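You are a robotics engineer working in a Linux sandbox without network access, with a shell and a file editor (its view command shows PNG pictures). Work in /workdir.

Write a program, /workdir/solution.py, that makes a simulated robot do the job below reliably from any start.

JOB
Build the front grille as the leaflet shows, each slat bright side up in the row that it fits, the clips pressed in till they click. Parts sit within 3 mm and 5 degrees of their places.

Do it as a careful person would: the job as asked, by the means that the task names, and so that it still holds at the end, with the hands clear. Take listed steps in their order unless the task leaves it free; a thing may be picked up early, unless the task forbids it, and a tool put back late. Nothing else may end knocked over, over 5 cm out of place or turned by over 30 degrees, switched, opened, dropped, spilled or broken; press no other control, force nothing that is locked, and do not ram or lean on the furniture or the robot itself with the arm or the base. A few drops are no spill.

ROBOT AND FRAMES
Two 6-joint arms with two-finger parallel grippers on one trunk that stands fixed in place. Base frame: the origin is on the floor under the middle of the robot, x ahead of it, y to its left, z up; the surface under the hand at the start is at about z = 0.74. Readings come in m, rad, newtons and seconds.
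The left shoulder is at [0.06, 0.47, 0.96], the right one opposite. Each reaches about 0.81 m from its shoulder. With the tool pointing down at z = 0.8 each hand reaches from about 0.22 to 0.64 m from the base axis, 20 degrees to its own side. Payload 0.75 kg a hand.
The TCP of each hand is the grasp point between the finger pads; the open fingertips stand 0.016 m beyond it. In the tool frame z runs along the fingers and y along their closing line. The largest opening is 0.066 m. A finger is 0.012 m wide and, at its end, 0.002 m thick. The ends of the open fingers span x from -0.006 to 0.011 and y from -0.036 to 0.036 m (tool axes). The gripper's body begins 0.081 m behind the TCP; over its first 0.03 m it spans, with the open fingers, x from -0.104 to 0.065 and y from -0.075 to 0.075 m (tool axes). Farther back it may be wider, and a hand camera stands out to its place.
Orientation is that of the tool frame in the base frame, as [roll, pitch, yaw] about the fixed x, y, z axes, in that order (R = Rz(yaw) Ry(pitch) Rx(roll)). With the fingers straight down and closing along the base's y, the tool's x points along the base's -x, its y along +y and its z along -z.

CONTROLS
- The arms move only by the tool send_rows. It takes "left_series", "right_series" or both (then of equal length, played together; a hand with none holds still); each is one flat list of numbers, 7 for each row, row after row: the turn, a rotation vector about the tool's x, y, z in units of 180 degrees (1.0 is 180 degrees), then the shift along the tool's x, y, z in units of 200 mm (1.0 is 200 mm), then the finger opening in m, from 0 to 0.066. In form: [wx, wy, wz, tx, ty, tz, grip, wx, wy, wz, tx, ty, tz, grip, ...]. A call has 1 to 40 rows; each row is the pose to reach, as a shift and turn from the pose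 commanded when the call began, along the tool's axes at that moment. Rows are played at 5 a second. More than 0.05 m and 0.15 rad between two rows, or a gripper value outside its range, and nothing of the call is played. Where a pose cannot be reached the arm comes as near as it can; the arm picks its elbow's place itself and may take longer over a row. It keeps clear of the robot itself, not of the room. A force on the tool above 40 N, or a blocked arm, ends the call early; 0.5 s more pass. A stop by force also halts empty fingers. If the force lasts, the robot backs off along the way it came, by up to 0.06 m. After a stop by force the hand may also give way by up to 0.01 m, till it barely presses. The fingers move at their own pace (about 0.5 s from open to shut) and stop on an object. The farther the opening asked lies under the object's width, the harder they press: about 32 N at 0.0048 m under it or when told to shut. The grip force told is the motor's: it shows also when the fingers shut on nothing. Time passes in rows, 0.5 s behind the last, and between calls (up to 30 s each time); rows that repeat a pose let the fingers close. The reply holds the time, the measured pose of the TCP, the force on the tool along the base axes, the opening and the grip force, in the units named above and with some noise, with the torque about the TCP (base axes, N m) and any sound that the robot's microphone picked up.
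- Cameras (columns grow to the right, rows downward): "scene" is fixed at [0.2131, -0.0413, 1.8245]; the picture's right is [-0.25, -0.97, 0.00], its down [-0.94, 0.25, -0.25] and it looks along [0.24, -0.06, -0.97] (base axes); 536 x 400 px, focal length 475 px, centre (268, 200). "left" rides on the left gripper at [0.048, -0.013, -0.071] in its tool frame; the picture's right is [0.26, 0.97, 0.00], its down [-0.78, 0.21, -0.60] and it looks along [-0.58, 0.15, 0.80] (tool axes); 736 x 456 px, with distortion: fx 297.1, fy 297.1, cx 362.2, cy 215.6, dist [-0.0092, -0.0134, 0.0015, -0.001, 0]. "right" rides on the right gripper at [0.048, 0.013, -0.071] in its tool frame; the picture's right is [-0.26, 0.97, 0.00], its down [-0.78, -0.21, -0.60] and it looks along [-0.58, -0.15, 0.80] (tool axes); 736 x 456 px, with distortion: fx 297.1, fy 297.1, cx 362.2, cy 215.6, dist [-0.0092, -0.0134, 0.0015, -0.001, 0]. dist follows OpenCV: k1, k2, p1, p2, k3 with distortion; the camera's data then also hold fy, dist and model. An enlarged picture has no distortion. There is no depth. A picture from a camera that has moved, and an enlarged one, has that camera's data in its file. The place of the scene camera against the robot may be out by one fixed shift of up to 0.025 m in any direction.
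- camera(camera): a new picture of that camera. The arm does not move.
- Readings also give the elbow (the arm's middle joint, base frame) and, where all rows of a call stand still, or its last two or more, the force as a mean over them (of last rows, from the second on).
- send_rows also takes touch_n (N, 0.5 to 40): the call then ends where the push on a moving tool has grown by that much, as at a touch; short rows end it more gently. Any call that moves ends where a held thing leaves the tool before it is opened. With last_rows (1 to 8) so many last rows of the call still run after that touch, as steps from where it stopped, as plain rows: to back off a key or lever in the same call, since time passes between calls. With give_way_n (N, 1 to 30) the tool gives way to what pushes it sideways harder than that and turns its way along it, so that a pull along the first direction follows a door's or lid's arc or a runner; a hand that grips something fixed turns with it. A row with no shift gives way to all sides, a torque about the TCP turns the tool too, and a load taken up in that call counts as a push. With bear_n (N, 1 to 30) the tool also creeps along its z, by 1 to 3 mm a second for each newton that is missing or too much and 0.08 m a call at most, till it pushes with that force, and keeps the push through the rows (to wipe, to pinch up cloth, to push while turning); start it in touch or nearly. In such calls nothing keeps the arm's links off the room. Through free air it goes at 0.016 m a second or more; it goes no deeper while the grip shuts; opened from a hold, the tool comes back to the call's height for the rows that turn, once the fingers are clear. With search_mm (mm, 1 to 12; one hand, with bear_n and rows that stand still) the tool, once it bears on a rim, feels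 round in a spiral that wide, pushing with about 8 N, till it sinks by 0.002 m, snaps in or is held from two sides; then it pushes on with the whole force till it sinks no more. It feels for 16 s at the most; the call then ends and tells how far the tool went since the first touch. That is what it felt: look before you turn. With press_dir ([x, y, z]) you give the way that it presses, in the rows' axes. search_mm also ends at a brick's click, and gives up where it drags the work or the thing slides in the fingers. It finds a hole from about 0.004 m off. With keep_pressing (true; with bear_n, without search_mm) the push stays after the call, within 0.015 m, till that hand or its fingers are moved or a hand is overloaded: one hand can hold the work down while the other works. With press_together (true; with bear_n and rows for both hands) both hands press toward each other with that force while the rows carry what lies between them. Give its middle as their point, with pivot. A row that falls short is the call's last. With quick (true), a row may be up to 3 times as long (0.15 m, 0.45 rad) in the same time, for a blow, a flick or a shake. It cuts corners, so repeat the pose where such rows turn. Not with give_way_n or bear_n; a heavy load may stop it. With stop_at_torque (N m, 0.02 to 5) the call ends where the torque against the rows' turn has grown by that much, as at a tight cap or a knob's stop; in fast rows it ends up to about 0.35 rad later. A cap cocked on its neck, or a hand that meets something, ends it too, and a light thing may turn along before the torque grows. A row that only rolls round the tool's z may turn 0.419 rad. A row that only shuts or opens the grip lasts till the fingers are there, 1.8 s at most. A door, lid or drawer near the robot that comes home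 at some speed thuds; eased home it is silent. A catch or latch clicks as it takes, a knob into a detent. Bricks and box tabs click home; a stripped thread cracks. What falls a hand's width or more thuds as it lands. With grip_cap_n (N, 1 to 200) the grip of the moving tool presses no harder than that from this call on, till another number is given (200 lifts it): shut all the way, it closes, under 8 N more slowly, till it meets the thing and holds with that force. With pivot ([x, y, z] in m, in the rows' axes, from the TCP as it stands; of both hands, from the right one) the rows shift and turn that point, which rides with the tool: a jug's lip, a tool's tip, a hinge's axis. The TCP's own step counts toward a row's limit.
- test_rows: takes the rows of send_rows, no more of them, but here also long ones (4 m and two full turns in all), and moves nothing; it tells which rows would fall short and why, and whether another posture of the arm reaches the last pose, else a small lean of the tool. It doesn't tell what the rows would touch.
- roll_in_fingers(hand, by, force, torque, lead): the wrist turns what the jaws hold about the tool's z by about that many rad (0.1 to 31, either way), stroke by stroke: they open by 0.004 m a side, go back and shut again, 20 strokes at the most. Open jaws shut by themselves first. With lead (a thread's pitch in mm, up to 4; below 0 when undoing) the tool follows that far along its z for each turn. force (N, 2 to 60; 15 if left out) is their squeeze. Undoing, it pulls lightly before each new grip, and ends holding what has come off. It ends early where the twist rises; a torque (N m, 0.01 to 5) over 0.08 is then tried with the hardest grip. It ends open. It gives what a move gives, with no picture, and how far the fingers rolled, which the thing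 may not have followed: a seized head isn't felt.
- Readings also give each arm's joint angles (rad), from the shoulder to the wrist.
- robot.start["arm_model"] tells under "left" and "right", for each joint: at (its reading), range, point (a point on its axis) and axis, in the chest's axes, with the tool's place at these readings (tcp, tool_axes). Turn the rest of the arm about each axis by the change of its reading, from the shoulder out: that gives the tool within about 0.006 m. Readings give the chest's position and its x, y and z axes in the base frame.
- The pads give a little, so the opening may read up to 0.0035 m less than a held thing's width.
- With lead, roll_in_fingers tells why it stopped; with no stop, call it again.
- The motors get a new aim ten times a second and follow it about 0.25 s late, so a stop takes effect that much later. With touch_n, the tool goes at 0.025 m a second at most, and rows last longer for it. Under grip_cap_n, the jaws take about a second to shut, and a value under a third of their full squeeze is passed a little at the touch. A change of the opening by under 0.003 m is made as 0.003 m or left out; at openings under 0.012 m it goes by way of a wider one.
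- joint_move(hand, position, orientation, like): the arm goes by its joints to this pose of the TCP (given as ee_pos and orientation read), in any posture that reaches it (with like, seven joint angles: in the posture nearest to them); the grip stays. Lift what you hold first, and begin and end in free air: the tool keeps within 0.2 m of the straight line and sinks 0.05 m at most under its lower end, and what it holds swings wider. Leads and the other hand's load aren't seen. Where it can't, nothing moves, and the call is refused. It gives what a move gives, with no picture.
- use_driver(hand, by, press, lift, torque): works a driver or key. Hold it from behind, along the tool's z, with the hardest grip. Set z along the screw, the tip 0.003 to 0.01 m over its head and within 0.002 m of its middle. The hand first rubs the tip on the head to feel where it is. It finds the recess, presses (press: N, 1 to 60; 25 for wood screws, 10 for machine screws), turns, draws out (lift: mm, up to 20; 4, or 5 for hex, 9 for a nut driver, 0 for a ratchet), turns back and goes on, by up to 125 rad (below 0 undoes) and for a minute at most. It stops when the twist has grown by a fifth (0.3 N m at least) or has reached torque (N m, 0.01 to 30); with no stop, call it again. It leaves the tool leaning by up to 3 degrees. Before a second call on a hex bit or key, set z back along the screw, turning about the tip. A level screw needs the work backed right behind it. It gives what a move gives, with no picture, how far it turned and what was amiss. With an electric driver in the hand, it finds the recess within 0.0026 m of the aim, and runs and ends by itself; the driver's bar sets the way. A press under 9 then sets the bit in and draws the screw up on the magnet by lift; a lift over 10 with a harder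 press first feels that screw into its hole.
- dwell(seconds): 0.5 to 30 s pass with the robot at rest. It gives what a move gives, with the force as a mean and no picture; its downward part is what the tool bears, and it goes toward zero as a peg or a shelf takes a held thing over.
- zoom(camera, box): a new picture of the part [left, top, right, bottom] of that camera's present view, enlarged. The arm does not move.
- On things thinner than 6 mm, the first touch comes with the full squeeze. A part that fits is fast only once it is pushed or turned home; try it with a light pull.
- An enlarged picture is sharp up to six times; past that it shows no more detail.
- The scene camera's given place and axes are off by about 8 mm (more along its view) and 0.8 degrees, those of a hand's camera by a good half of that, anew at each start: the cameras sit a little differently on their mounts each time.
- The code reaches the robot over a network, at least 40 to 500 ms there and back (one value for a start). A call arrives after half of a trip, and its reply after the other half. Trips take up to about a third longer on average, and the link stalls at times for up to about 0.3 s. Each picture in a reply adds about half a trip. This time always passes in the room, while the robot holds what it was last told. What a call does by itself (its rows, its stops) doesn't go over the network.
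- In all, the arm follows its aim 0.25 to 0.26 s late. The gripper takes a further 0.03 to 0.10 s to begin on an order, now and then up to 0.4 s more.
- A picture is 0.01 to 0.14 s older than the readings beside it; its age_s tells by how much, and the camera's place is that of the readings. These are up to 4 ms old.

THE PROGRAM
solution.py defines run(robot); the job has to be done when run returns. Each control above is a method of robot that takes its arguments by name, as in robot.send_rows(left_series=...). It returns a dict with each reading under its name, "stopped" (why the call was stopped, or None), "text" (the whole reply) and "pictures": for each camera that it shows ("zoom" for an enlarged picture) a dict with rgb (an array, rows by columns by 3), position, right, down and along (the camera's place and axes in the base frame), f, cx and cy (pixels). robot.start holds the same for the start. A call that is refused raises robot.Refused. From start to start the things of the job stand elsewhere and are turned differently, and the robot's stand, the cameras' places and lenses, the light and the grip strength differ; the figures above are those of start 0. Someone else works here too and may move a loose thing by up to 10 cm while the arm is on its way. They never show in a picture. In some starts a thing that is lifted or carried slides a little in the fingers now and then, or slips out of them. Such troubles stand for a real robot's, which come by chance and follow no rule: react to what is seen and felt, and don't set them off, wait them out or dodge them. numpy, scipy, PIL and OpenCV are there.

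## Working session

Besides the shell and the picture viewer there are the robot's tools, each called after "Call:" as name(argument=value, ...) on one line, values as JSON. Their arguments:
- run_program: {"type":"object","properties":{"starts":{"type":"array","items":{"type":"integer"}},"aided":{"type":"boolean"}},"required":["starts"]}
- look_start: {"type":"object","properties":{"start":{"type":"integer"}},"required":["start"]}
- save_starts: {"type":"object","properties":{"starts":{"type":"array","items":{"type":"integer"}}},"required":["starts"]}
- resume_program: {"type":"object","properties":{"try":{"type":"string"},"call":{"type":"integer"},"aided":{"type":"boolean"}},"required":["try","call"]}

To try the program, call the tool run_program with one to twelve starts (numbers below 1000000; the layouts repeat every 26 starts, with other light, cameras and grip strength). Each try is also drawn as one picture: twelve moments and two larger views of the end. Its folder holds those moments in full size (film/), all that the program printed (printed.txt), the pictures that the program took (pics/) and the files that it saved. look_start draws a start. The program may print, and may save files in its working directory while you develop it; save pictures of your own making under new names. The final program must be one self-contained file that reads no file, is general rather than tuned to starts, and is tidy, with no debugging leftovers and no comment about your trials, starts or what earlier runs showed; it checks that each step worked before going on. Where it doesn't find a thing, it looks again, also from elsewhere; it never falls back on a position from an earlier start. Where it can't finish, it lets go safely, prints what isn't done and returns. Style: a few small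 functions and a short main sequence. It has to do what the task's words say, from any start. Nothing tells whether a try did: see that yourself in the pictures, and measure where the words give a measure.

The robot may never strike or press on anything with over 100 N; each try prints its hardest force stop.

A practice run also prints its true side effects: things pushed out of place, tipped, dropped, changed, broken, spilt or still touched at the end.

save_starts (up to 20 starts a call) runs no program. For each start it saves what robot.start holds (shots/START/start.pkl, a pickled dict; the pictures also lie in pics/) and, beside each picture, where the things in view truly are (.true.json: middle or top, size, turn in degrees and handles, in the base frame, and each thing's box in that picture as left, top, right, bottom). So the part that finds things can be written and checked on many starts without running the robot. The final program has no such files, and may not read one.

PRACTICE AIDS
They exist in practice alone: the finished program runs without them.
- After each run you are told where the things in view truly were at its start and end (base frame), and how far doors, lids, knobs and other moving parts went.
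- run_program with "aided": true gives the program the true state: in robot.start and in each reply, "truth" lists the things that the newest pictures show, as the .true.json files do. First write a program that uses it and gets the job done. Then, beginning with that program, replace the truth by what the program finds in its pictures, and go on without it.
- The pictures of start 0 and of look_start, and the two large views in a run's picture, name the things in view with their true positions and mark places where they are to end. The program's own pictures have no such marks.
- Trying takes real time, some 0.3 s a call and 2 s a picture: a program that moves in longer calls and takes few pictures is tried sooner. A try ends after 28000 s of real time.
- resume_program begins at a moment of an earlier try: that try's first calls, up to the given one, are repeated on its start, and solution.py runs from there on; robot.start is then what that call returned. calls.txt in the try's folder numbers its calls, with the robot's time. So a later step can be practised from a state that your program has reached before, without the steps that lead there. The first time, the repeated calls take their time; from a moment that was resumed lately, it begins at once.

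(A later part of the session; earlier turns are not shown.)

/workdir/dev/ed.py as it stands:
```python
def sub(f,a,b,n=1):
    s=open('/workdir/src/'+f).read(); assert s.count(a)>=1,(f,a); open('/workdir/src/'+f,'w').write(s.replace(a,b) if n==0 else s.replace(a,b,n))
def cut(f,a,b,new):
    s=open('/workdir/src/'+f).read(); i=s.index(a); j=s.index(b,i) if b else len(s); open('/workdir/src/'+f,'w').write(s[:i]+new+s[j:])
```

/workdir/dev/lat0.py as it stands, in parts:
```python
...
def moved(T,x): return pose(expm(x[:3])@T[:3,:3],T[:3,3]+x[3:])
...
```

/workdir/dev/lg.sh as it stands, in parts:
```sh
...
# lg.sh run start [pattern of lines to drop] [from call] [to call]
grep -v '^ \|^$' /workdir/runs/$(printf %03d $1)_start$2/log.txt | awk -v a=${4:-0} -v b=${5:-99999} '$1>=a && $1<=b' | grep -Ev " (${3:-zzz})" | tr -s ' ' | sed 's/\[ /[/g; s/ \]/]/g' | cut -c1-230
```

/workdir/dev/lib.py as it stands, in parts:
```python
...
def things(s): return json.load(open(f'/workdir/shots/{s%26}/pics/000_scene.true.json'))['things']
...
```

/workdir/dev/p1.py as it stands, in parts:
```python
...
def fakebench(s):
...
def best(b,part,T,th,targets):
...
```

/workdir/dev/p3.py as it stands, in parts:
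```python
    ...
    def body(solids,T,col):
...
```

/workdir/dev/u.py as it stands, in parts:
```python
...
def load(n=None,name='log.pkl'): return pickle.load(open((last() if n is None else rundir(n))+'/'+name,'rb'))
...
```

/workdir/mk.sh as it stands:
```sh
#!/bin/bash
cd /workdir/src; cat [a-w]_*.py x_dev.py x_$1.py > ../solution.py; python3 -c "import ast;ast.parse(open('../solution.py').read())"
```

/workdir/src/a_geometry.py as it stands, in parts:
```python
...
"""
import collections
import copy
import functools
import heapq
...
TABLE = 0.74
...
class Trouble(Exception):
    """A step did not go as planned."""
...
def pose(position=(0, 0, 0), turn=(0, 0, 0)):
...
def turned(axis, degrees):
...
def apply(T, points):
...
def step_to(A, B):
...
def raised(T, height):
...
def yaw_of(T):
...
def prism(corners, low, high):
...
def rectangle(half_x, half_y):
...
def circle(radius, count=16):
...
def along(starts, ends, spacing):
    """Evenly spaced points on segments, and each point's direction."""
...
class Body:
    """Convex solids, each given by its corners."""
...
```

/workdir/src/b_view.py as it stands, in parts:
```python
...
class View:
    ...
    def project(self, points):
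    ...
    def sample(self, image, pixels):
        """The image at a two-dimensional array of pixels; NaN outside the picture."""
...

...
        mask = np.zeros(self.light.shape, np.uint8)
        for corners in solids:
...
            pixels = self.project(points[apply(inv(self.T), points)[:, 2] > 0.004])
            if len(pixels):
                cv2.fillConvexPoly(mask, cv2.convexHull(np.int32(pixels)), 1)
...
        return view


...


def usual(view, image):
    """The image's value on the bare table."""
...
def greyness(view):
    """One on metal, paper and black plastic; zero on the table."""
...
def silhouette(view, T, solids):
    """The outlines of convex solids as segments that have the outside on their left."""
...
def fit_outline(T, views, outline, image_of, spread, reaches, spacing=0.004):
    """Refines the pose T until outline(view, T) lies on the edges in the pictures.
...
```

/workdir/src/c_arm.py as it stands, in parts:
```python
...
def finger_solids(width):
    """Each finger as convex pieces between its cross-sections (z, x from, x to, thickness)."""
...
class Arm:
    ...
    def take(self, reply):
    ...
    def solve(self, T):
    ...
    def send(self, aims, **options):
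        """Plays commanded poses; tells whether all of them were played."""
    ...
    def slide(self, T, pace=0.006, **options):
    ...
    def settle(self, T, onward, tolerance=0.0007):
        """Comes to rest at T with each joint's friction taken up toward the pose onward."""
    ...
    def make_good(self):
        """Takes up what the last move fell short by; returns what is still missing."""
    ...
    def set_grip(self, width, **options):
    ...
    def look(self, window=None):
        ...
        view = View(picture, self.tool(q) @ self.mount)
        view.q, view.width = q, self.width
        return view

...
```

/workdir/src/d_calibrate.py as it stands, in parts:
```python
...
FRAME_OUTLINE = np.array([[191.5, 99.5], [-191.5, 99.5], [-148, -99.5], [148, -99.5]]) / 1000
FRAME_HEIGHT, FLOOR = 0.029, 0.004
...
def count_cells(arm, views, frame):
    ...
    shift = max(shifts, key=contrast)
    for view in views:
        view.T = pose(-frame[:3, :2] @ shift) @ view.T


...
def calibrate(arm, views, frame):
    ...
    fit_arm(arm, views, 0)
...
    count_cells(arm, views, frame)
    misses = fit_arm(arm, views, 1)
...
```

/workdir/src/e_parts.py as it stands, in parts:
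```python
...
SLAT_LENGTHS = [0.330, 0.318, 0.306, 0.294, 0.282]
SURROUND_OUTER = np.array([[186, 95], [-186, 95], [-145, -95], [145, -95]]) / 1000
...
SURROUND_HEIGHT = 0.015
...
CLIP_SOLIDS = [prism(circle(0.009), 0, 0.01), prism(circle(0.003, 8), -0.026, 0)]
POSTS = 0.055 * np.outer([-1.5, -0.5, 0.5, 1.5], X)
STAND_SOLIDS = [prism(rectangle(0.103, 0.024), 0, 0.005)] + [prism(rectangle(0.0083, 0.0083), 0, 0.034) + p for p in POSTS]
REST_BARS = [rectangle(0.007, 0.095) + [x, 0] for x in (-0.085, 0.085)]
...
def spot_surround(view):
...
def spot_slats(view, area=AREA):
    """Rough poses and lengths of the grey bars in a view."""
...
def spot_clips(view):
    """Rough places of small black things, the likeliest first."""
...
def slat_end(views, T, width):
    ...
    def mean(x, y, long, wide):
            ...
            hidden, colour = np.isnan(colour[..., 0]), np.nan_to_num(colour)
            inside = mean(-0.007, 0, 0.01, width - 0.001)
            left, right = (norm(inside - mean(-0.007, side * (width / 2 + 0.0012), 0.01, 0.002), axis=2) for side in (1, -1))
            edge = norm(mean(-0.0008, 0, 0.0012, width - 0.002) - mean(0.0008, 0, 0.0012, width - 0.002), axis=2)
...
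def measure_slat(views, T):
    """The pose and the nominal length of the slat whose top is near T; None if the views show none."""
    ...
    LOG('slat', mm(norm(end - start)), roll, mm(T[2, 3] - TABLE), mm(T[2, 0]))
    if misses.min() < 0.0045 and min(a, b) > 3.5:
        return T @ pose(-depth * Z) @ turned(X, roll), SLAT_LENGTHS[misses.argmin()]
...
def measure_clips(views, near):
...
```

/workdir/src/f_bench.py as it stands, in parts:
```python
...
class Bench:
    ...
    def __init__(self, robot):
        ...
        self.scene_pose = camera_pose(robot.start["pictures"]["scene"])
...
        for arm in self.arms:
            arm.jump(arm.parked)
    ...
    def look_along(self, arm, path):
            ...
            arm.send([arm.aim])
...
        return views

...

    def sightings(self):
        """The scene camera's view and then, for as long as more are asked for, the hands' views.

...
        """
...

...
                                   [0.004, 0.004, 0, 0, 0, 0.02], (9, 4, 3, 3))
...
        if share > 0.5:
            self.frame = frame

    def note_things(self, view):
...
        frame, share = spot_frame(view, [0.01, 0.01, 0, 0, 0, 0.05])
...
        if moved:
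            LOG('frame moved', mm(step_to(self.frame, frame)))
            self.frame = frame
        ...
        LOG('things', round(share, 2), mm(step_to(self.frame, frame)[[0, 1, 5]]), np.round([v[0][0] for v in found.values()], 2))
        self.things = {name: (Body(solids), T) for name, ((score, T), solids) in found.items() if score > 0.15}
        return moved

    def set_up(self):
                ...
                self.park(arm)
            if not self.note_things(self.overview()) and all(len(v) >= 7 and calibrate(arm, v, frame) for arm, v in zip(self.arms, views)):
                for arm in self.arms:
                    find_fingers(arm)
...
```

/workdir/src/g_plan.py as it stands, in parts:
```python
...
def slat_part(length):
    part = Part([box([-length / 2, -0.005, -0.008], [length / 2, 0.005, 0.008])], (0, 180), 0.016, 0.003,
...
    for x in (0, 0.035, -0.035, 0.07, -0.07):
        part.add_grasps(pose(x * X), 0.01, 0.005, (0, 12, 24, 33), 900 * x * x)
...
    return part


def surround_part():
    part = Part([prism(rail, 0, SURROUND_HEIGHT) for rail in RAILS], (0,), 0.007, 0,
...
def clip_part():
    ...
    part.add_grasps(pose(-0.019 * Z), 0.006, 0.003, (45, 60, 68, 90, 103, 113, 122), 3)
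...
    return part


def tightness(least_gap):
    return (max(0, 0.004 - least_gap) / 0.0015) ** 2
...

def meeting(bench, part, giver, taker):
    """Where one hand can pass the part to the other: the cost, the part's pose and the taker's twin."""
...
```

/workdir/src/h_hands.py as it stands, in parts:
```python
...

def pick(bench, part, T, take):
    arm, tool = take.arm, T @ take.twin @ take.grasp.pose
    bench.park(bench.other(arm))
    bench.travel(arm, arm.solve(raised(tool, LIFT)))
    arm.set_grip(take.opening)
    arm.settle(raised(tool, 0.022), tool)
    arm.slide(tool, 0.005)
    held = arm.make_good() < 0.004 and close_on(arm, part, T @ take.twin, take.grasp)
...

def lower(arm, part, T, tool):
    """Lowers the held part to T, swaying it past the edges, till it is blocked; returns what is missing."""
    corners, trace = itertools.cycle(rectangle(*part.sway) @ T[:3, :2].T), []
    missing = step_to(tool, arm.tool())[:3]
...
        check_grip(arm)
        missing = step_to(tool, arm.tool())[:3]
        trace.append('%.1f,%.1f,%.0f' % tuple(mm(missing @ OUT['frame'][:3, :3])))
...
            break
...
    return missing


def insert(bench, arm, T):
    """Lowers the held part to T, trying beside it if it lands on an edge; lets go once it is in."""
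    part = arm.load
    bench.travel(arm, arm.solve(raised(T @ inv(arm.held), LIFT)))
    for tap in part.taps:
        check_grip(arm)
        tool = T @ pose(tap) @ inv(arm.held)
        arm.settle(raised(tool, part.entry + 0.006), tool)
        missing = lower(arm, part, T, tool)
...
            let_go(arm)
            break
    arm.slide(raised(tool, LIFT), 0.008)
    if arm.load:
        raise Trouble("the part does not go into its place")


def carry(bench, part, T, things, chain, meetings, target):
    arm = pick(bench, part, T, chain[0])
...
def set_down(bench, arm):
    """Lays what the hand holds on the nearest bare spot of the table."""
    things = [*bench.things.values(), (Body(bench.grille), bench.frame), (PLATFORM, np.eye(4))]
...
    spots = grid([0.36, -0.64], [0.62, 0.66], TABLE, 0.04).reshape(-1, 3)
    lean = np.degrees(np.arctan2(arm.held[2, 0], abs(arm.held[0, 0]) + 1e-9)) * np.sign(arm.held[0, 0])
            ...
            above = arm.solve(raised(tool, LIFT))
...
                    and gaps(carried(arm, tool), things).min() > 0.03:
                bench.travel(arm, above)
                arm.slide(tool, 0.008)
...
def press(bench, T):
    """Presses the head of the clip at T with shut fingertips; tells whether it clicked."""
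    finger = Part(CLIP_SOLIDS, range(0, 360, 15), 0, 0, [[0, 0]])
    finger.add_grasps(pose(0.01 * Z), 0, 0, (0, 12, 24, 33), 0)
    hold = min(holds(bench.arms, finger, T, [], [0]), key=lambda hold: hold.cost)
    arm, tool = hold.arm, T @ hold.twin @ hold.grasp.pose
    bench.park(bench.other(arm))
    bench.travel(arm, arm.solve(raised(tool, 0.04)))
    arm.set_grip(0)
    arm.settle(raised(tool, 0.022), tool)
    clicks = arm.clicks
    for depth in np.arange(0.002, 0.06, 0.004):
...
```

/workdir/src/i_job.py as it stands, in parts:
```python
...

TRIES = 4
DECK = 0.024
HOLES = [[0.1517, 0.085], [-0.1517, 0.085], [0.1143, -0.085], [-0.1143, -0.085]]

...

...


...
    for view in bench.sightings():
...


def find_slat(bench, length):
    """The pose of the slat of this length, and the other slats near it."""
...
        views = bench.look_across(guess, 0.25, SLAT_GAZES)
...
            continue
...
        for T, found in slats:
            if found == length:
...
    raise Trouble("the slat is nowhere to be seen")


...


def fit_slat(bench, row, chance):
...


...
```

```bash
cd /workdir/dev && python3 - <<'E'
from ed import *
# views
cut('b_view.py','    def hide(','def usual(','''    def without(self, T, solids, margin, keep=False):
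        """A copy in which convex solids at T are blanked out, but for the pixels to keep."""
        mask = np.zeros(self.light.shape, np.uint8)
        for corners in solids:
            points = apply(T, along(*silhouette(self, T, [corners]), 0.002)[0])
            pixels = self.project(points[apply(inv(self.T), points)[:, 2] > 0.004])
            if len(pixels):
                cv2.fillConvexPoly(mask, cv2.convexHull(np.int32(pixels)), 1)
        mask = cv2.dilate(mask, np.ones((2 * margin + 1,) * 2)) > keep
        view = copy.copy(self)
        view.rgb = np.where(mask[..., None], np.float32(np.nan), self.rgb)
        view.light, view.warmth = view.rgb.mean(axis=2), view.rgb[..., 0] - view.rgb[..., 2]
        return view


def changes(view, earlier):
    """The pixels in which two pictures of a fixed camera differ."""
    ratio = cv2.GaussianBlur(np.log((view.light + 15) / (earlier.light + 15)), (0, 0), 1.5)
    return cv2.dilate(np.uint8(abs(ratio - np.median(ratio)) > 0.2), np.ones((3, 3)))


''')
sub('a_geometry.py','import collections\n','import collections\nimport copy\n')
sub('c_arm.py','''        view.q, view.width = q, self.width
        return view
''','''        view.q, view.width = q, self.width
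        return view

    def unfingered(self, view):
        return view.without(view.T @ inv(self.mount), finger_solids(view.width), 5)
''')
sub('d_calibrate.py','''    for view in views:
        view.hide(view.T @ inv(arm.mount), finger_solids(view.width))
''','''    views = [arm.unfingered(view) for view in views]
''')
sub('f_bench.py','''            views.append(arm.look())
            views[-1].hide(views[-1].T @ inv(arm.mount), finger_solids(arm.width))
''','''            views.append(arm.unfingered(arm.look()))
''')
sub('f_bench.py','        self.frame = None\n','        self.frame, self.grille = None, [prism(FRAME_OUTLINE, 0, FRAME_HEIGHT)]\n        self.scene = self.earlier = self.stray = None\n')
sub('f_bench.py','FRAME_BODY = Body([prism(FRAME_OUTLINE, 0, FRAME_HEIGHT)])\n','')
cut('f_bench.py','    def sightings(','    def note_things(','''    def sightings(self):
        """The scene camera's view and then, for as long as more are asked for, the hands' views.

        The grille is blanked out, but for what has changed on it since the step began.
        """
        self.scene = self.overview()
        self.earlier = self.earlier or self.scene
        if self.note_things(self.scene):
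            self.measure_frame(self.look_across(self.frame, 0.27, SLAT_GAZES))
        yield self.scene.without(self.frame, self.grille, 1, changes(self.scene, self.earlier))
        for y in (0, 0.3, -0.3, 0.55, -0.55):
            for view in self.look_across(pose([0.48, y, TABLE]), 0.33, [np.eye(4)]):
                yield view.without(self.frame, self.grille, 1)

    def measure_frame(self, views):
        frame, share = fit_outline(self.frame, views, frame_edges, lambda view: view.warmth + view.light / 2,
                                   [0.004, 0.004, 0, 0, 0, 0.02], (9, 4, 3, 3))
        LOG('frame', round(share, 2), mm(step_to(self.frame, frame)[[0, 1, 5]]))
        if share > 0.5:
            self.frame = frame

''')
sub('f_bench.py','''        """Notes where the larger things stand that a hand may meet."""''','''        """Notes where the larger things stand that a hand may meet; tells whether the frame has moved."""''')
sub('f_bench.py','''        if share > 0.5 and norm(step_to(self.frame, frame) * [1, 1, 0, 0, 0, 0.15]) > 0.005:
''','''        moved = share > 0.5 and norm(step_to(self.frame, frame) * [1, 1, 0, 0, 0, 0.15]) > 0.005
        if moved:
''')
sub('f_bench.py','''found.items() if score > 0.15}
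''','''found.items() if score > 0.15}
        return moved
''')
sub('f_bench.py','''            self.note_things(self.overview())
            if self.frame is frame and all(''','''            if not self.note_things(self.overview()) and all(''')
sub('e_parts.py','min(a, b) > 3.2','min(a, b) > 3.5')
# parts
sub('g_plan.py','[[0, 0]], (3, 1.5))','[[0, 0]], (4, 2))')
sub('g_plan.py','''        for roll in (90, -90):
            part.add_grasps(pose(x * X) @ turned(X, roll), 0.016, 0.0028, (0, 12, 24), 900 * x * x)''','''        for roll, width, beyond in ((90, 0.016, 0.0028), (-90, 0.016, 0.0028), (180, 0.01, 0.005)):
            part.add_grasps(pose(x * X) @ turned(X, roll), width, beyond, (0, 12, 24), 900 * x * x)''')
sub('g_plan.py','''0.005, 0.004,
                [[0, 0], *circle(1.8, 4), *circle(4, 6), [7, 0], [-7, 0]])''','''0.007, 0,
                [[0, 0]], (2.5, 2))''')
sub('g_plan.py','''    return part


def tightness''','''    part.add_grasps(pose(-0.009 * Z) @ turned(X, 90), 0.038, 0.0025, [0], 4)
    return part


def tightness''')
cut('h_hands.py','def lower(','def carry(','''def lower(arm, part, T, tool):
    """Lowers the held part to T, swaying it past the edges, till it is blocked; returns what is missing."""
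    corners, trace = itertools.cycle(rectangle(*part.sway) @ T[:3, :2].T), []
    missing = step_to(tool, arm.tool())[:3]
    for height in np.arange(part.entry + 0.001, -0.006, -0.002 if part.sway.any() else -0.006):
        sway = (missing[2] > part.slack + 0.002) * np.clip((missing[2] - height) / 0.006, 1, 1.5)
        arm.slide(pose(sway * next(corners) + height * Z) @ tool, 0.003)
        check_grip(arm)
        missing = step_to(tool, arm.tool())[:3]
        trace.append('%.1f,%.1f,%.0f' % tuple(mm(missing @ OUT['frame'][:3, :3])))
        if missing[2] - height > (0.012 if part.sway.any() else 0.007):
            break
    LOG('low', *trace)
    return missing


def insert(bench, arm, T):
    """Lowers the held part to T, trying beside it if it lands on an edge; lets go once it is in."""
    part = arm.load
    bench.travel(arm, arm.solve(raised(T @ inv(arm.held), LIFT)))
    for tap in part.taps:
        check_grip(arm)
        tool = T @ pose(tap) @ inv(arm.held)
        arm.settle(raised(tool, part.entry + 0.006), tool)
        missing = lower(arm, part, T, tool)
        if part.sway.any() or missing[2] < part.slack and norm(missing[:2]) < 0.006:
            arm.slide(raised(tool, max(0, missing[2] - 0.003)))
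            let_go(arm)
            break
    arm.slide(raised(tool, LIFT), 0.008)
    if arm.load:
        raise Trouble("the part does not go into its place")


''')
sub('h_hands.py','(FRAME_BODY, bench.frame), (PLATFORM, np.eye(4))]\n','(Body(bench.grille), bench.frame), (PLATFORM, np.eye(4))]\n    taken = cv2.dilate(greyness(bench.scene), np.ones((25, 25)))\n')
sub('h_hands.py','''            if above is not None and arm.solve(tool) is not None and gaps(carried(arm, tool), things).min() > 0.03:
''','''            under = bench.scene.sample(taken, bench.scene.project(apply(tool @ arm.held, arm.load.body.points))[None])
            if above is not None and arm.solve(tool) is not None and under.max() < 0.5 \\
                    and gaps(carried(arm, tool), things).min() > 0.03:
''')
cut('i_job.py','def find_slat(',None,'''def sits(T, seat, points):
    return norm(apply(T, points) - apply(seat, points), axis=1).max() < 0.004


def slat_guesses(bench, length):
    if bench.stray is not None:
        yield bench.stray
    for view in bench.sightings():
        yield from (T for T, _ in sorted(spot_slats(view), key=lambda slat: abs(slat[1] - length)))


def find_slat(bench, length):
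    """The pose of the slat of this length, and the other slats near it."""
    for guess in slat_guesses(bench, length):
        views = bench.look_across(guess, 0.25, SLAT_GAZES)
        if not views:
            continue
        bars = spot_slats(views[0].without(bench.frame, bench.grille, 1), guess[:2, 3] + [[-0.25], [0.25]])
        near = [T for T, _ in bars if abs(apply(inv(guess), T[:3, 3])[1]) < 0.06]
        if not any(abs(apply(inv(guess), T[:3, 3])[1]) < 0.015 for T in near):
            near.append(guess)
        slats = [measure_slat(views, T) or (raised(T, -0.004), 0.3) for T in near]
        for T, found in slats:
            if found == length:
                return T, [(slat_part(other).body, S) for S, other in slats if norm((S - T)[:3, 3]) > 0.008]
    raise Trouble("the slat is nowhere to be seen")


def slat_seat(bench, row):
    return bench.frame @ pose([0, 0.054 - 0.027 * row, 0.016])


def fit_slat(bench, row, chance):
    T, neighbours = find_slat(bench, SLAT_LENGTHS[row])
    floor = Body([prism(FRAME_OUTLINE, 0, 0.008)]), bench.frame
    move_part(bench, slat_part(SLAT_LENGTHS[row]), T, [floor] + neighbours, [slat_seat(bench, row)], chance)


def slat_sits(bench, row):
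    views = bench.look_across(slat_seat(bench, row), 0.27, SLAT_GAZES)
    bench.measure_frame(views)
    T, length = measure_slat(views, raised(slat_seat(bench, row), 0.012)) or (None, None)
    LOG('SEATED', length and mm(step_to(np.eye(4), inv(slat_seat(bench, row)) @ T)))
    bench.stray = length and raised(T, 0.007)
    return length == SLAT_LENGTHS[row] and sits(T, slat_seat(bench, row), np.outer([-0.15, 0.15], X) + 0.007 * Z)


def measure_surround(bench, guess, on_frame):
    """The surround's pose near the guess; None if it is not there."""
    views = bench.look_across(guess, 0.27, WIDE_GAZES)
    if views:
        T, share = fit_outline(guess, views, surround_edges, lambda view: -view.light if on_frame else view.warmth,
                               [0.01, 0.01, 0.004, 0.02, 0.02, 0.05], (14, 6, 3, 3))
        LOG('surround', round(share, 2), mm(step_to(guess, T)))
        return T if share > 0.55 else None


def find_surround(bench):
    if bench.stray is not None:
        return bench.stray
    for view in bench.sightings():
        score, guess = spot_surround(view)
        T = measure_surround(bench, guess, False) if score > 0.3 else None
        if T is not None:
            return T
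    raise Trouble("the surround is nowhere to be seen")


def fit_surround(bench, chance):
    T = find_surround(bench)
    deck = Body([prism(FRAME_OUTLINE, 0, DECK)]), bench.frame
    move_part(bench, surround_part(), T, [deck], [raised(bench.frame, DECK)], chance)


def surround_sits(bench):
    """Whether the surround lies flat on the deck; if so, the frame's place is taken from it."""
    T = bench.stray = measure_surround(bench, raised(bench.frame, DECK), True)
    if T is None:
        return False
    frame = pose([*T[:2, 3], TABLE], yaw_of(T) * Z)
    heights = apply(T, prism(SURROUND_OUTER, 0, 0))[:, 2] - TABLE - DECK
    LOG('SEATED', mm(heights[:4]))
    if heights.max() < 0.0025:
        bench.frame, bench.stray = frame, None
    return bench.stray is None


def find_clips(bench):
    """The poses of a loose clip and of its neighbours."""
    for view in bench.sightings():
        for place in spot_clips(view):
            views = bench.look_around(np.r_[place[:2], TABLE + 0.02])
            clips = views and measure_clips([view.without(bench.frame, bench.grille, 1) for view in views], place)
            if clips:
                return clips
    raise Trouble("no clip is to be seen")


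def fit_clip(bench, holes, chance):
    """Sets a clip into one of the open holes and presses it till it clicks."""
    part, clips = clip_part(), find_clips(bench)
    if clips[0][2, 2] > 0.99 and abs(clips[0][2, 3] - TABLE - 0.0335) < 0.003:
        clips[0][2, 3] = TABLE + 0.034
    seats = [pose([*hole, DECK + SURROUND_HEIGHT + 0.001]) for hole in holes]
    grille = Body([prism(FRAME_OUTLINE, 0, 0.029), prism(SURROUND_OUTER, 0, 0.036)]), bench.frame
    clicks = sum(arm.clicks for arm in bench.arms)
    index = move_part(bench, part, clips[0], [grille] + [(part.body, T) for T in clips[1:]],
                      [bench.frame @ seat for seat in seats], chance)
    for count in range(4):
        if sum(arm.clicks for arm in bench.arms) > clicks:
            del holes[index]
            return
        if count < 3 and (count == 0 or surround_sits(bench)):
            press(bench, bench.frame @ seats[index])
    raise Trouble("the clip does not click")


def free_hands(bench):
    """Lays down whatever the hands still hold."""
    for arm in bench.arms:
        arm.send([arm.aim])
        if arm.load and arm.width > arm.grasp.width - 0.0035:
            set_down(bench, arm)
        arm.load = None


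def attempt(bench, name, work, done):
    """Repeats a step, with more and more chance in its plan, till it is seen to be done."""
    rng = np.random.default_rng(0)
    bench.earlier = bench.stray = None
    for count in range(TRIES):
        try:
            LOG('=====', name, count)
            work(lambda: rng.uniform(0, 3 * count))
        except Trouble as trouble:
            LOG('TROUBLE', trouble)
            free_hands(bench)
        if done():
            return
    raise Trouble(f"{name} is not in place")


def build(robot):
    bench = Bench(robot)
    bench.set_up()
    SAVE(bench)
    for row in range(5):
        attempt(bench, f"slat {row + 1}", lambda chance: fit_slat(bench, row, chance), lambda: slat_sits(bench, row))
    attempt(bench, "the surround", lambda chance: fit_surround(bench, chance), lambda: surround_sits(bench))
    bench.grille.append(prism(SURROUND_OUTER, 0, 0.05))
    holes = list(HOLES)
    for count in range(1, 5):
        attempt(bench, f"clip {count}", lambda chance: fit_clip(bench, holes, chance),
                lambda: surround_sits(bench) and len(holes) == 4 - count)
    bench.park(*bench.arms)
''')
sub('i_job.py','DECK = 0.024\n','TRIES = 4\nDECK = 0.024\n')
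E
grep -n "hide(\|FRAME_BODY" ../src/[a-w]*.py; cd .. && ./mk.sh full && cd dev && cat > p6.py <<'E'
from p1 import *
# lying clips placed by hand beside the posts: (x, y of the head's middle in the stand's axes, direction of the tip)
cases=[(45,16,262),(-10,19,262),(-10,19,280),(-45,8,270),(-47,-15,85),(38,-17,85),(-63,8,282),(44,8,140),(-61,8,315),(-82,22,200),(-50,4,215),(42,-16,188),(-55,-10,55),(75,20,185)]
for s in map(int,sys.argv[1:]):
    b,tr,th=fakebench(s); part=clip_part(); S=b.things['stand'][1]; out=[]; t0=time.time()
    if (inv(S)[:3,:3]@X)[1]<0: S=S@turned(Z,180)
    grille=Body([prism(FRAME_OUTLINE,0,0.029),prism(SURROUND_OUTER,0,0.036)]),b.frame
    for x,y,d in cases:
        T=S@pose([x/1000,y/1000,0.0137])@turned(Z,d+180)@turned(Y,77)@pose(-0.005*Z)
        r,nt=best(b,part,T,[grille],[b.frame@pose([*h,0.04]) for h in HOLES[:2]])
        out.append('NONE' if r[1] is None else '%.0f(t%.0f w%.0f n%d)'%(r[0],r[1][0].cost,1000*r[1][0].grasp.width,len(r[2])))
    print(s,'%.0fs'%(time.time()-t0),*out,flush=True)
E
(python3 p6.py 1 18 & python3 p6.py 16 13; wait)
```

```text
16 19s 32(t22 w38 n1) 33(t23 w38 n1) 33(t23 w6 n1) 15(t6 w38 n1) 9(t5 w17 n0) 10(t5 w17 n0) 16(t6 w38 n1) 35(t24 w6 n1) 34(t25 w38 n1) 51(t35 w17 n2) 33(t22 w6 n1) 14(t12 w17 n0) 25(t9 w17 n2) 23(t11 w6 n1)
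1 21s 31(t23 w38 n1) 33(t24 w38 n1) 32(t23 w6 n1) 27(t19 w38 n1) 11(t7 w17 n0) 10(t5 w17 n0) 25(t16 w6 n1) 45(t40 w17 n0) 41(t33 w6 n1) 22(t14 w6 n1) 33(t22 w6 n1) 14(t12 w17 n0) 32(t23 w38 n1) 28(t20 w6 n1)
13 12s 45(t37 w17 n1) 36(t27 w17 n1) 32(t24 w6 n1) 14(t6 w38 n1) 9(t5 w17 n0) 11(t7 w17 n0) 14(t6 w38 n1) NONE 27(t17 w6 n1) 14(t6 w38 n1) 25(t16 w17 n1) 21(t13 w6 n1) 25(t20 w17 n0) 40(t32 w6 n1)
18 50s 34(t26 w6 n1) 33(t25 w38 n1) 32(t24 w38 n1) 14(t6 w38 n1) 9(t5 w17 n0) 11(t7 w17 n0) 14(t6 w38 n1) 31(t30 w17 n0) 27(t17 w6 n1) 14(t5 w38 n1) 26(t16 w17 n1) 23(t15 w6 n1) 29(t26 w17 n0) 44(t38 w17 n0)
```

```bash
cd /workdir/dev && python3 - <<'E'
from ed import *
sub('e_parts.py','[prism(rectangle(0.103, 0.024), 0, 0.005)]','[prism(rectangle(0.103, 0.024), 0, 0.003)]')
E
(python3 p6.py 1 18 & python3 p6.py 16 13; wait); cd ..; ./mk.sh full
cat > dev/sm.py <<'E'
# sm.py run [starts]: short summary of full runs
import sys,glob,re,pickle,os
n=int(sys.argv[1]); dirs=sorted(glob.glob('/workdir/runs/%03d_start*'%n),key=lambda d:int(d.split('start')[1]))
for d in dirs:
    s=int(d.split('start')[1])
    if sys.argv[2:] and str(s) not in sys.argv[2:]: continue
    out=[]
    for l in open(d+'/log.txt'):
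        w=l.split(None,1)
        if len(w)<2: continue
        if w[1].startswith('====='):
            m=w[1].split(); out.append('| %s%s@%s'%(m[1][0]+m[2][0] if m[1]!='the' else 'S',"'"*int(m[-1]),w[0]))
        elif w[1].startswith('TROUBLE'): out.append('T(%s)'%w[1][8:45].strip())
        elif w[1].startswith('STOP'): out.append('STOP(%s)'%re.sub(r'.*?\): ','',w[1])[:32].strip())
        elif w[1].startswith('frame moved'): out.append('FRAME MOVED')
        elif w[1].startswith('cannot'): out.append('nolook')
        elif w[1].startswith('plan'): out.append('p%.0f/%d'%(float(w[1].split()[1]),w[1].count(';')-2))
        elif w[1].startswith('press'): out.append('click' if w[1].strip().endswith('1') else 'NOCLICK')
        elif 'Error' in l: out.append(l.strip())
    print(s,s%26,' '.join(out)); print('   ',open(d+'/printed.txt').read().strip()[-200:])
E
```

```text
16 14s 25(t16 w38 n1) 25(t15 w38 n1) 25(t15 w38 n1) 15(t6 w38 n1) 9(t5 w17 n0) 10(t5 w17 n0) 16(t6 w38 n1) 34(t22 w6 n1) 26(t17 w38 n1) 51(t35 w17 n2) 30(t19 w6 n1) 14(t12 w17 n0) 20(t15 w17 n0) 18(t7 w6 n1)
1 21s 25(t16 w38 n1) 24(t15 w38 n1) 24(t15 w38 n1) 20(t11 w6 n1) 11(t7 w17 n0) 10(t5 w17 n0) 19(t10 w6 n1) 45(t40 w17 n0) 41(t33 w6 n1) 20(t12 w6 n1) 30(t19 w6 n1) 14(t12 w17 n0) 25(t16 w38 n1) 23(t15 w6 n1)
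13 11s 45(t37 w17 n1) 36(t27 w17 n1) 24(t15 w38 n1) 14(t6 w38 n1) 9(t5 w17 n0) 11(t7 w17 n0) 14(t6 w38 n1) NONE 25(t17 w6 n1) 14(t6 w38 n1) 25(t16 w17 n1) 21(t13 w6 n1) 20(t15 w17 n0) 40(t32 w6 n1)
18 54s 34(t26 w6 n1) 24(t16 w38 n1) 24(t16 w38 n1) 14(t6 w38 n1) 9(t5 w17 n0) 11(t7 w17 n0) 14(t6 w38 n1) 31(t30 w17 n0) 25(t17 w6 n1) 14(t5 w38 n1) 25(t16 w17 n1) 23(t14 w6 n1) 29(t26 w17 n0) 44(t38 w17 n0)
```

```bash
cd /workdir/dev && python3 - <<'E'
from ed import *
sub('g_plan.py','''def tightness(''','''def shut_fingertips():
    """A spot to be touched with shut fingertips, as a part."""
    part = Part(CLIP_SOLIDS, range(0, 360, 15), 0, 0, [[0, 0]])
    part.add_grasps(np.eye(4), 0, 0, (0, 12, 24, 33), 0)
    for roll in (15, -15, 30, -30):
        part.add_grasps(turned(X, roll), 0, 0, (0, 24), 2)
    return part


def tightness(''')
sub('g_plan.py','''def meeting(''','''def take_cost(arms, part, T, things):
    return min((hold.cost for hold in holds(arms, part, T, things, [0.012, 0.007])), default=40)


def pushes(arms, part, T, things):
    """Straight pushes that move the clip at T into the open: the cost, the arm, the first and the last pose."""
    head, finger = apply(T, 0.005 * Z), shut_fingertips()
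    for way in np.insert(circle(1, 18), 2, 0, axis=1):
        slid = [pose(length * way) @ T for length in (0.008, 0.016, 0.026, 0.04)]
        rubbing = max(0, 0.001 - gaps([(part.body, raised(S, 0.005)) for S in slid], things).min())
        if rubbing > 0.004:
            continue
        cost = 1500 * rubbing + take_cost(arms, part, slid[-1], things)
        behind = ((apply(T, part.body.points) - head) @ way).min() - 0.012
        for aside in (0, 0.004, -0.004):
            start, stroke = pose(head + behind * way + aside * np.cross(Z, way) - 0.005 * Z), 0.028 - behind
            swept = [(body, pose(-length * way) @ S) for body, S in things for length in np.linspace(0, stroke, 6)]
            for hold in holds(arms, finger, start, swept, [0]):
                first = start @ hold.twin @ hold.grasp.pose
                if hold.arm.solve(raised(pose(stroke * way) @ first, LIFT)) is not None:
                    yield cost + hold.cost + 700 * abs(aside) - 100 * behind, hold.arm, first, pose(stroke * way) @ first


def meeting(''')
sub('h_hands.py','''    finger = Part(CLIP_SOLIDS, range(0, 360, 15), 0, 0, [[0, 0]])
    finger.add_grasps(pose(0.01 * Z), 0, 0, (0, 12, 24, 33), 0)
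    hold = min(holds(bench.arms, finger, T, [], [0]), key=lambda hold: hold.cost)
    arm, tool = hold.arm, T @ hold.twin @ hold.grasp.pose
    bench.park(bench.other(arm))
    bench.travel(arm, arm.solve(raised(tool, 0.04)))
    arm.set_grip(0)
    arm.settle(raised(tool, 0.022), tool)
''','''    hold = min(holds(bench.arms, shut_fingertips(), raised(T, 0.01), [], [0]), key=lambda hold: hold.cost)
    arm, tool = hold.arm, raised(T, 0.01) @ hold.twin @ hold.grasp.pose
    hover(bench, arm, tool, 0, 0.022)
''')
sub('h_hands.py','''def pick(bench, part, T, take):
    arm, tool = take.arm, T @ take.twin @ take.grasp.pose
    bench.park(bench.other(arm))
    bench.travel(arm, arm.solve(raised(tool, LIFT)))
    arm.set_grip(take.opening)
    arm.settle(raised(tool, 0.022), tool)
''','''def hover(bench, arm, tool, opening, height):
    """Brings the empty hand to rest above the pose tool, ready to go straight down."""
    bench.park(bench.other(arm))
    bench.travel(arm, arm.solve(raised(tool, LIFT)))
    arm.set_grip(opening)
    arm.settle(raised(tool, height), tool)


def push(bench, arm, first, last):
    hover(bench, arm, first, 0, 0.035)
    arm.slide(first, 0.005)
    if arm.make_good() < 0.004:
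        arm.slide(last, 0.003)
    LOG('pushed', mm(step_to(last, arm.tool())[:3]))
    arm.slide(raised(arm.tool(arm.goal), LIFT), 0.008)


def pick(bench, part, T, take):
    arm, tool = take.arm, T @ take.twin @ take.grasp.pose
    hover(bench, arm, tool, take.opening, 0.022)
''')
sub('i_job.py','''    part, clips = clip_part(), find_clips(bench)
''','''    part, clips = clip_part(), sorted(find_clips(bench), key=lambda T: T[2, 2] < 0.99)
''')
sub('i_job.py','''    clicks = sum(arm.clicks for arm in bench.arms)
    index = move_part(bench, part, clips[0], [grille] + [(part.body, T) for T in clips[1:]],
                      [bench.frame @ seat for seat in seats], chance)
''','''    fixed = [grille, *bench.things.values()]
    LOG('take cost', round(take_cost(bench.arms, part, clips[0], fixed), 1))
    if clips[0][2, 2] < 0.99 and take_cost(bench.arms, part, clips[0], fixed) > 12 + chance():
        best = min(pushes(bench.arms, part, clips[0], fixed), key=lambda option: option[0] + chance(), default=[np.inf])
        LOG('push cost', round(best[0], 1))
        if best[0] < 35:
            return push(bench, *best[1:])
    clicks = sum(arm.clicks for arm in bench.arms)
    index = move_part(bench, part, clips[0], [grille] + [(part.body, T) for T in clips[1:]],
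                      [bench.frame @ seat for seat in seats], chance)
''')
sub('i_job.py','lambda: surround_sits(bench) and len(holes) == 4 - count)','lambda: len(holes) == 4 - count and surround_sits(bench))')
sub('i_job.py','TRIES = 4','TRIES = 5')
s=open('p6.py').read()
s=s[:s.index('        r,nt=best')]+'''        fx=[grille,*b.things.values()]; c=take_cost(b.arms,part,T,fx)
        if c<12: out.append('%.0f'%c); continue
        o=min(pushes(b.arms,part,T,fx),key=lambda o:o[0],default=None)
        if o is None: out.append('%.0f:NONE'%c); continue
        w=(o[3]-o[2])[:3,3]@S[:3,:3]; out.append('%.0f:p%.0f@%.0f'%(c,o[0],np.degrees(np.arctan2(w[1],w[0]))%360))
    print(s,'%.0fs'%(time.time()-t0),*out,flush=True)
'''
open('p6.py','w').write(s)
E
(python3 p6.py 1 18 & python3 p6.py 16 13; wait); cd ..; ./mk.sh full
```

```text
1 66s 16:p12@289 15:p14@269 15:p15@269 11 6 5 10 38:p12@89 33:p53@309 12 19:p65@309 12:p14@349 15:p39@109 13:p22@149
16 76s 16:p8@283 15:p10@283 15:p10@283 6 4 4 6 22:p7@83 17:p11@263 35:p43@183 19:p14@263 12:p4@203 9 7
18 46s 26:p72@78 16:NONE 16:NONE 6 5 7 6 30:p62@78 16:p25@258 5 16:p13@258 14:p10@218 25:p12@78 38:NONE
13 44s 37:NONE 27:p45@270 15:p42@110 6 4 7 6 40:NONE 16:p14@270 6 16:p10@270 13:p9@190 14:p10@90 32:NONE
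```

```bash
cd /workdir && ls && ls src dev && wc -l src/*.py && cat mk.sh
```

```text
dev
mk.sh
pics
runs
shots
solution.py
src
start0
tmp
dev:
base0.py
cal.pkl
cal2.pkl
cam0.py
e1.py
e2.py
ed.py
fing0.py
kin0.py
kin1.py
kin2.py
lat0.py
lg.sh
lib.py
loc0.py
mkres.py
p1.py
p2.py
p3.py
p4.py
p5.py
p6.py
q1.py
q2.py
r1.py
r2.py
r3.py
r4.py
r5.py
s0.py
s1.py
s10.py
s2.py
s3.py
s4.py
s5.py
s6.py
s7.py
s8.py
s9.py
sm.py
t1.py
t2.py
t3.py
u.py
v1.py
v2.py

src:
a_geometry.py
b_view.py
c_arm.py
d_calibrate.py
e_parts.py
f_bench.py
g_plan.py
h_hands.py
i_job.py
x_dev.py
x_full.py
x_hand.py
x_jam.py
x_res.py
x_scene.py
x_slat.py
x_sur.py
x_survey.py
x_wig.py
  126 src/a_geometry.py
  175 src/b_view.py
  185 src/c_arm.py
  172 src/d_calibrate.py
  155 src/e_parts.py
  170 src/f_bench.py
  161 src/g_plan.py
  173 src/h_hands.py
  184 src/i_job.py
   32 src/x_dev.py
    8 src/x_full.py
   12 src/x_hand.py
   17 src/x_jam.py
   21 src/x_res.py
   11 src/x_scene.py
   52 src/x_slat.py
   69 src/x_sur.py
   34 src/x_survey.py
   14 src/x_wig.py
 1771 total
#!/bin/bash
cd /workdir/src; cat [a-w]_*.py x_dev.py x_$1.py > ../solution.py; python3 -c "import ast;ast.parse(open('../solution.py').read())"
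```

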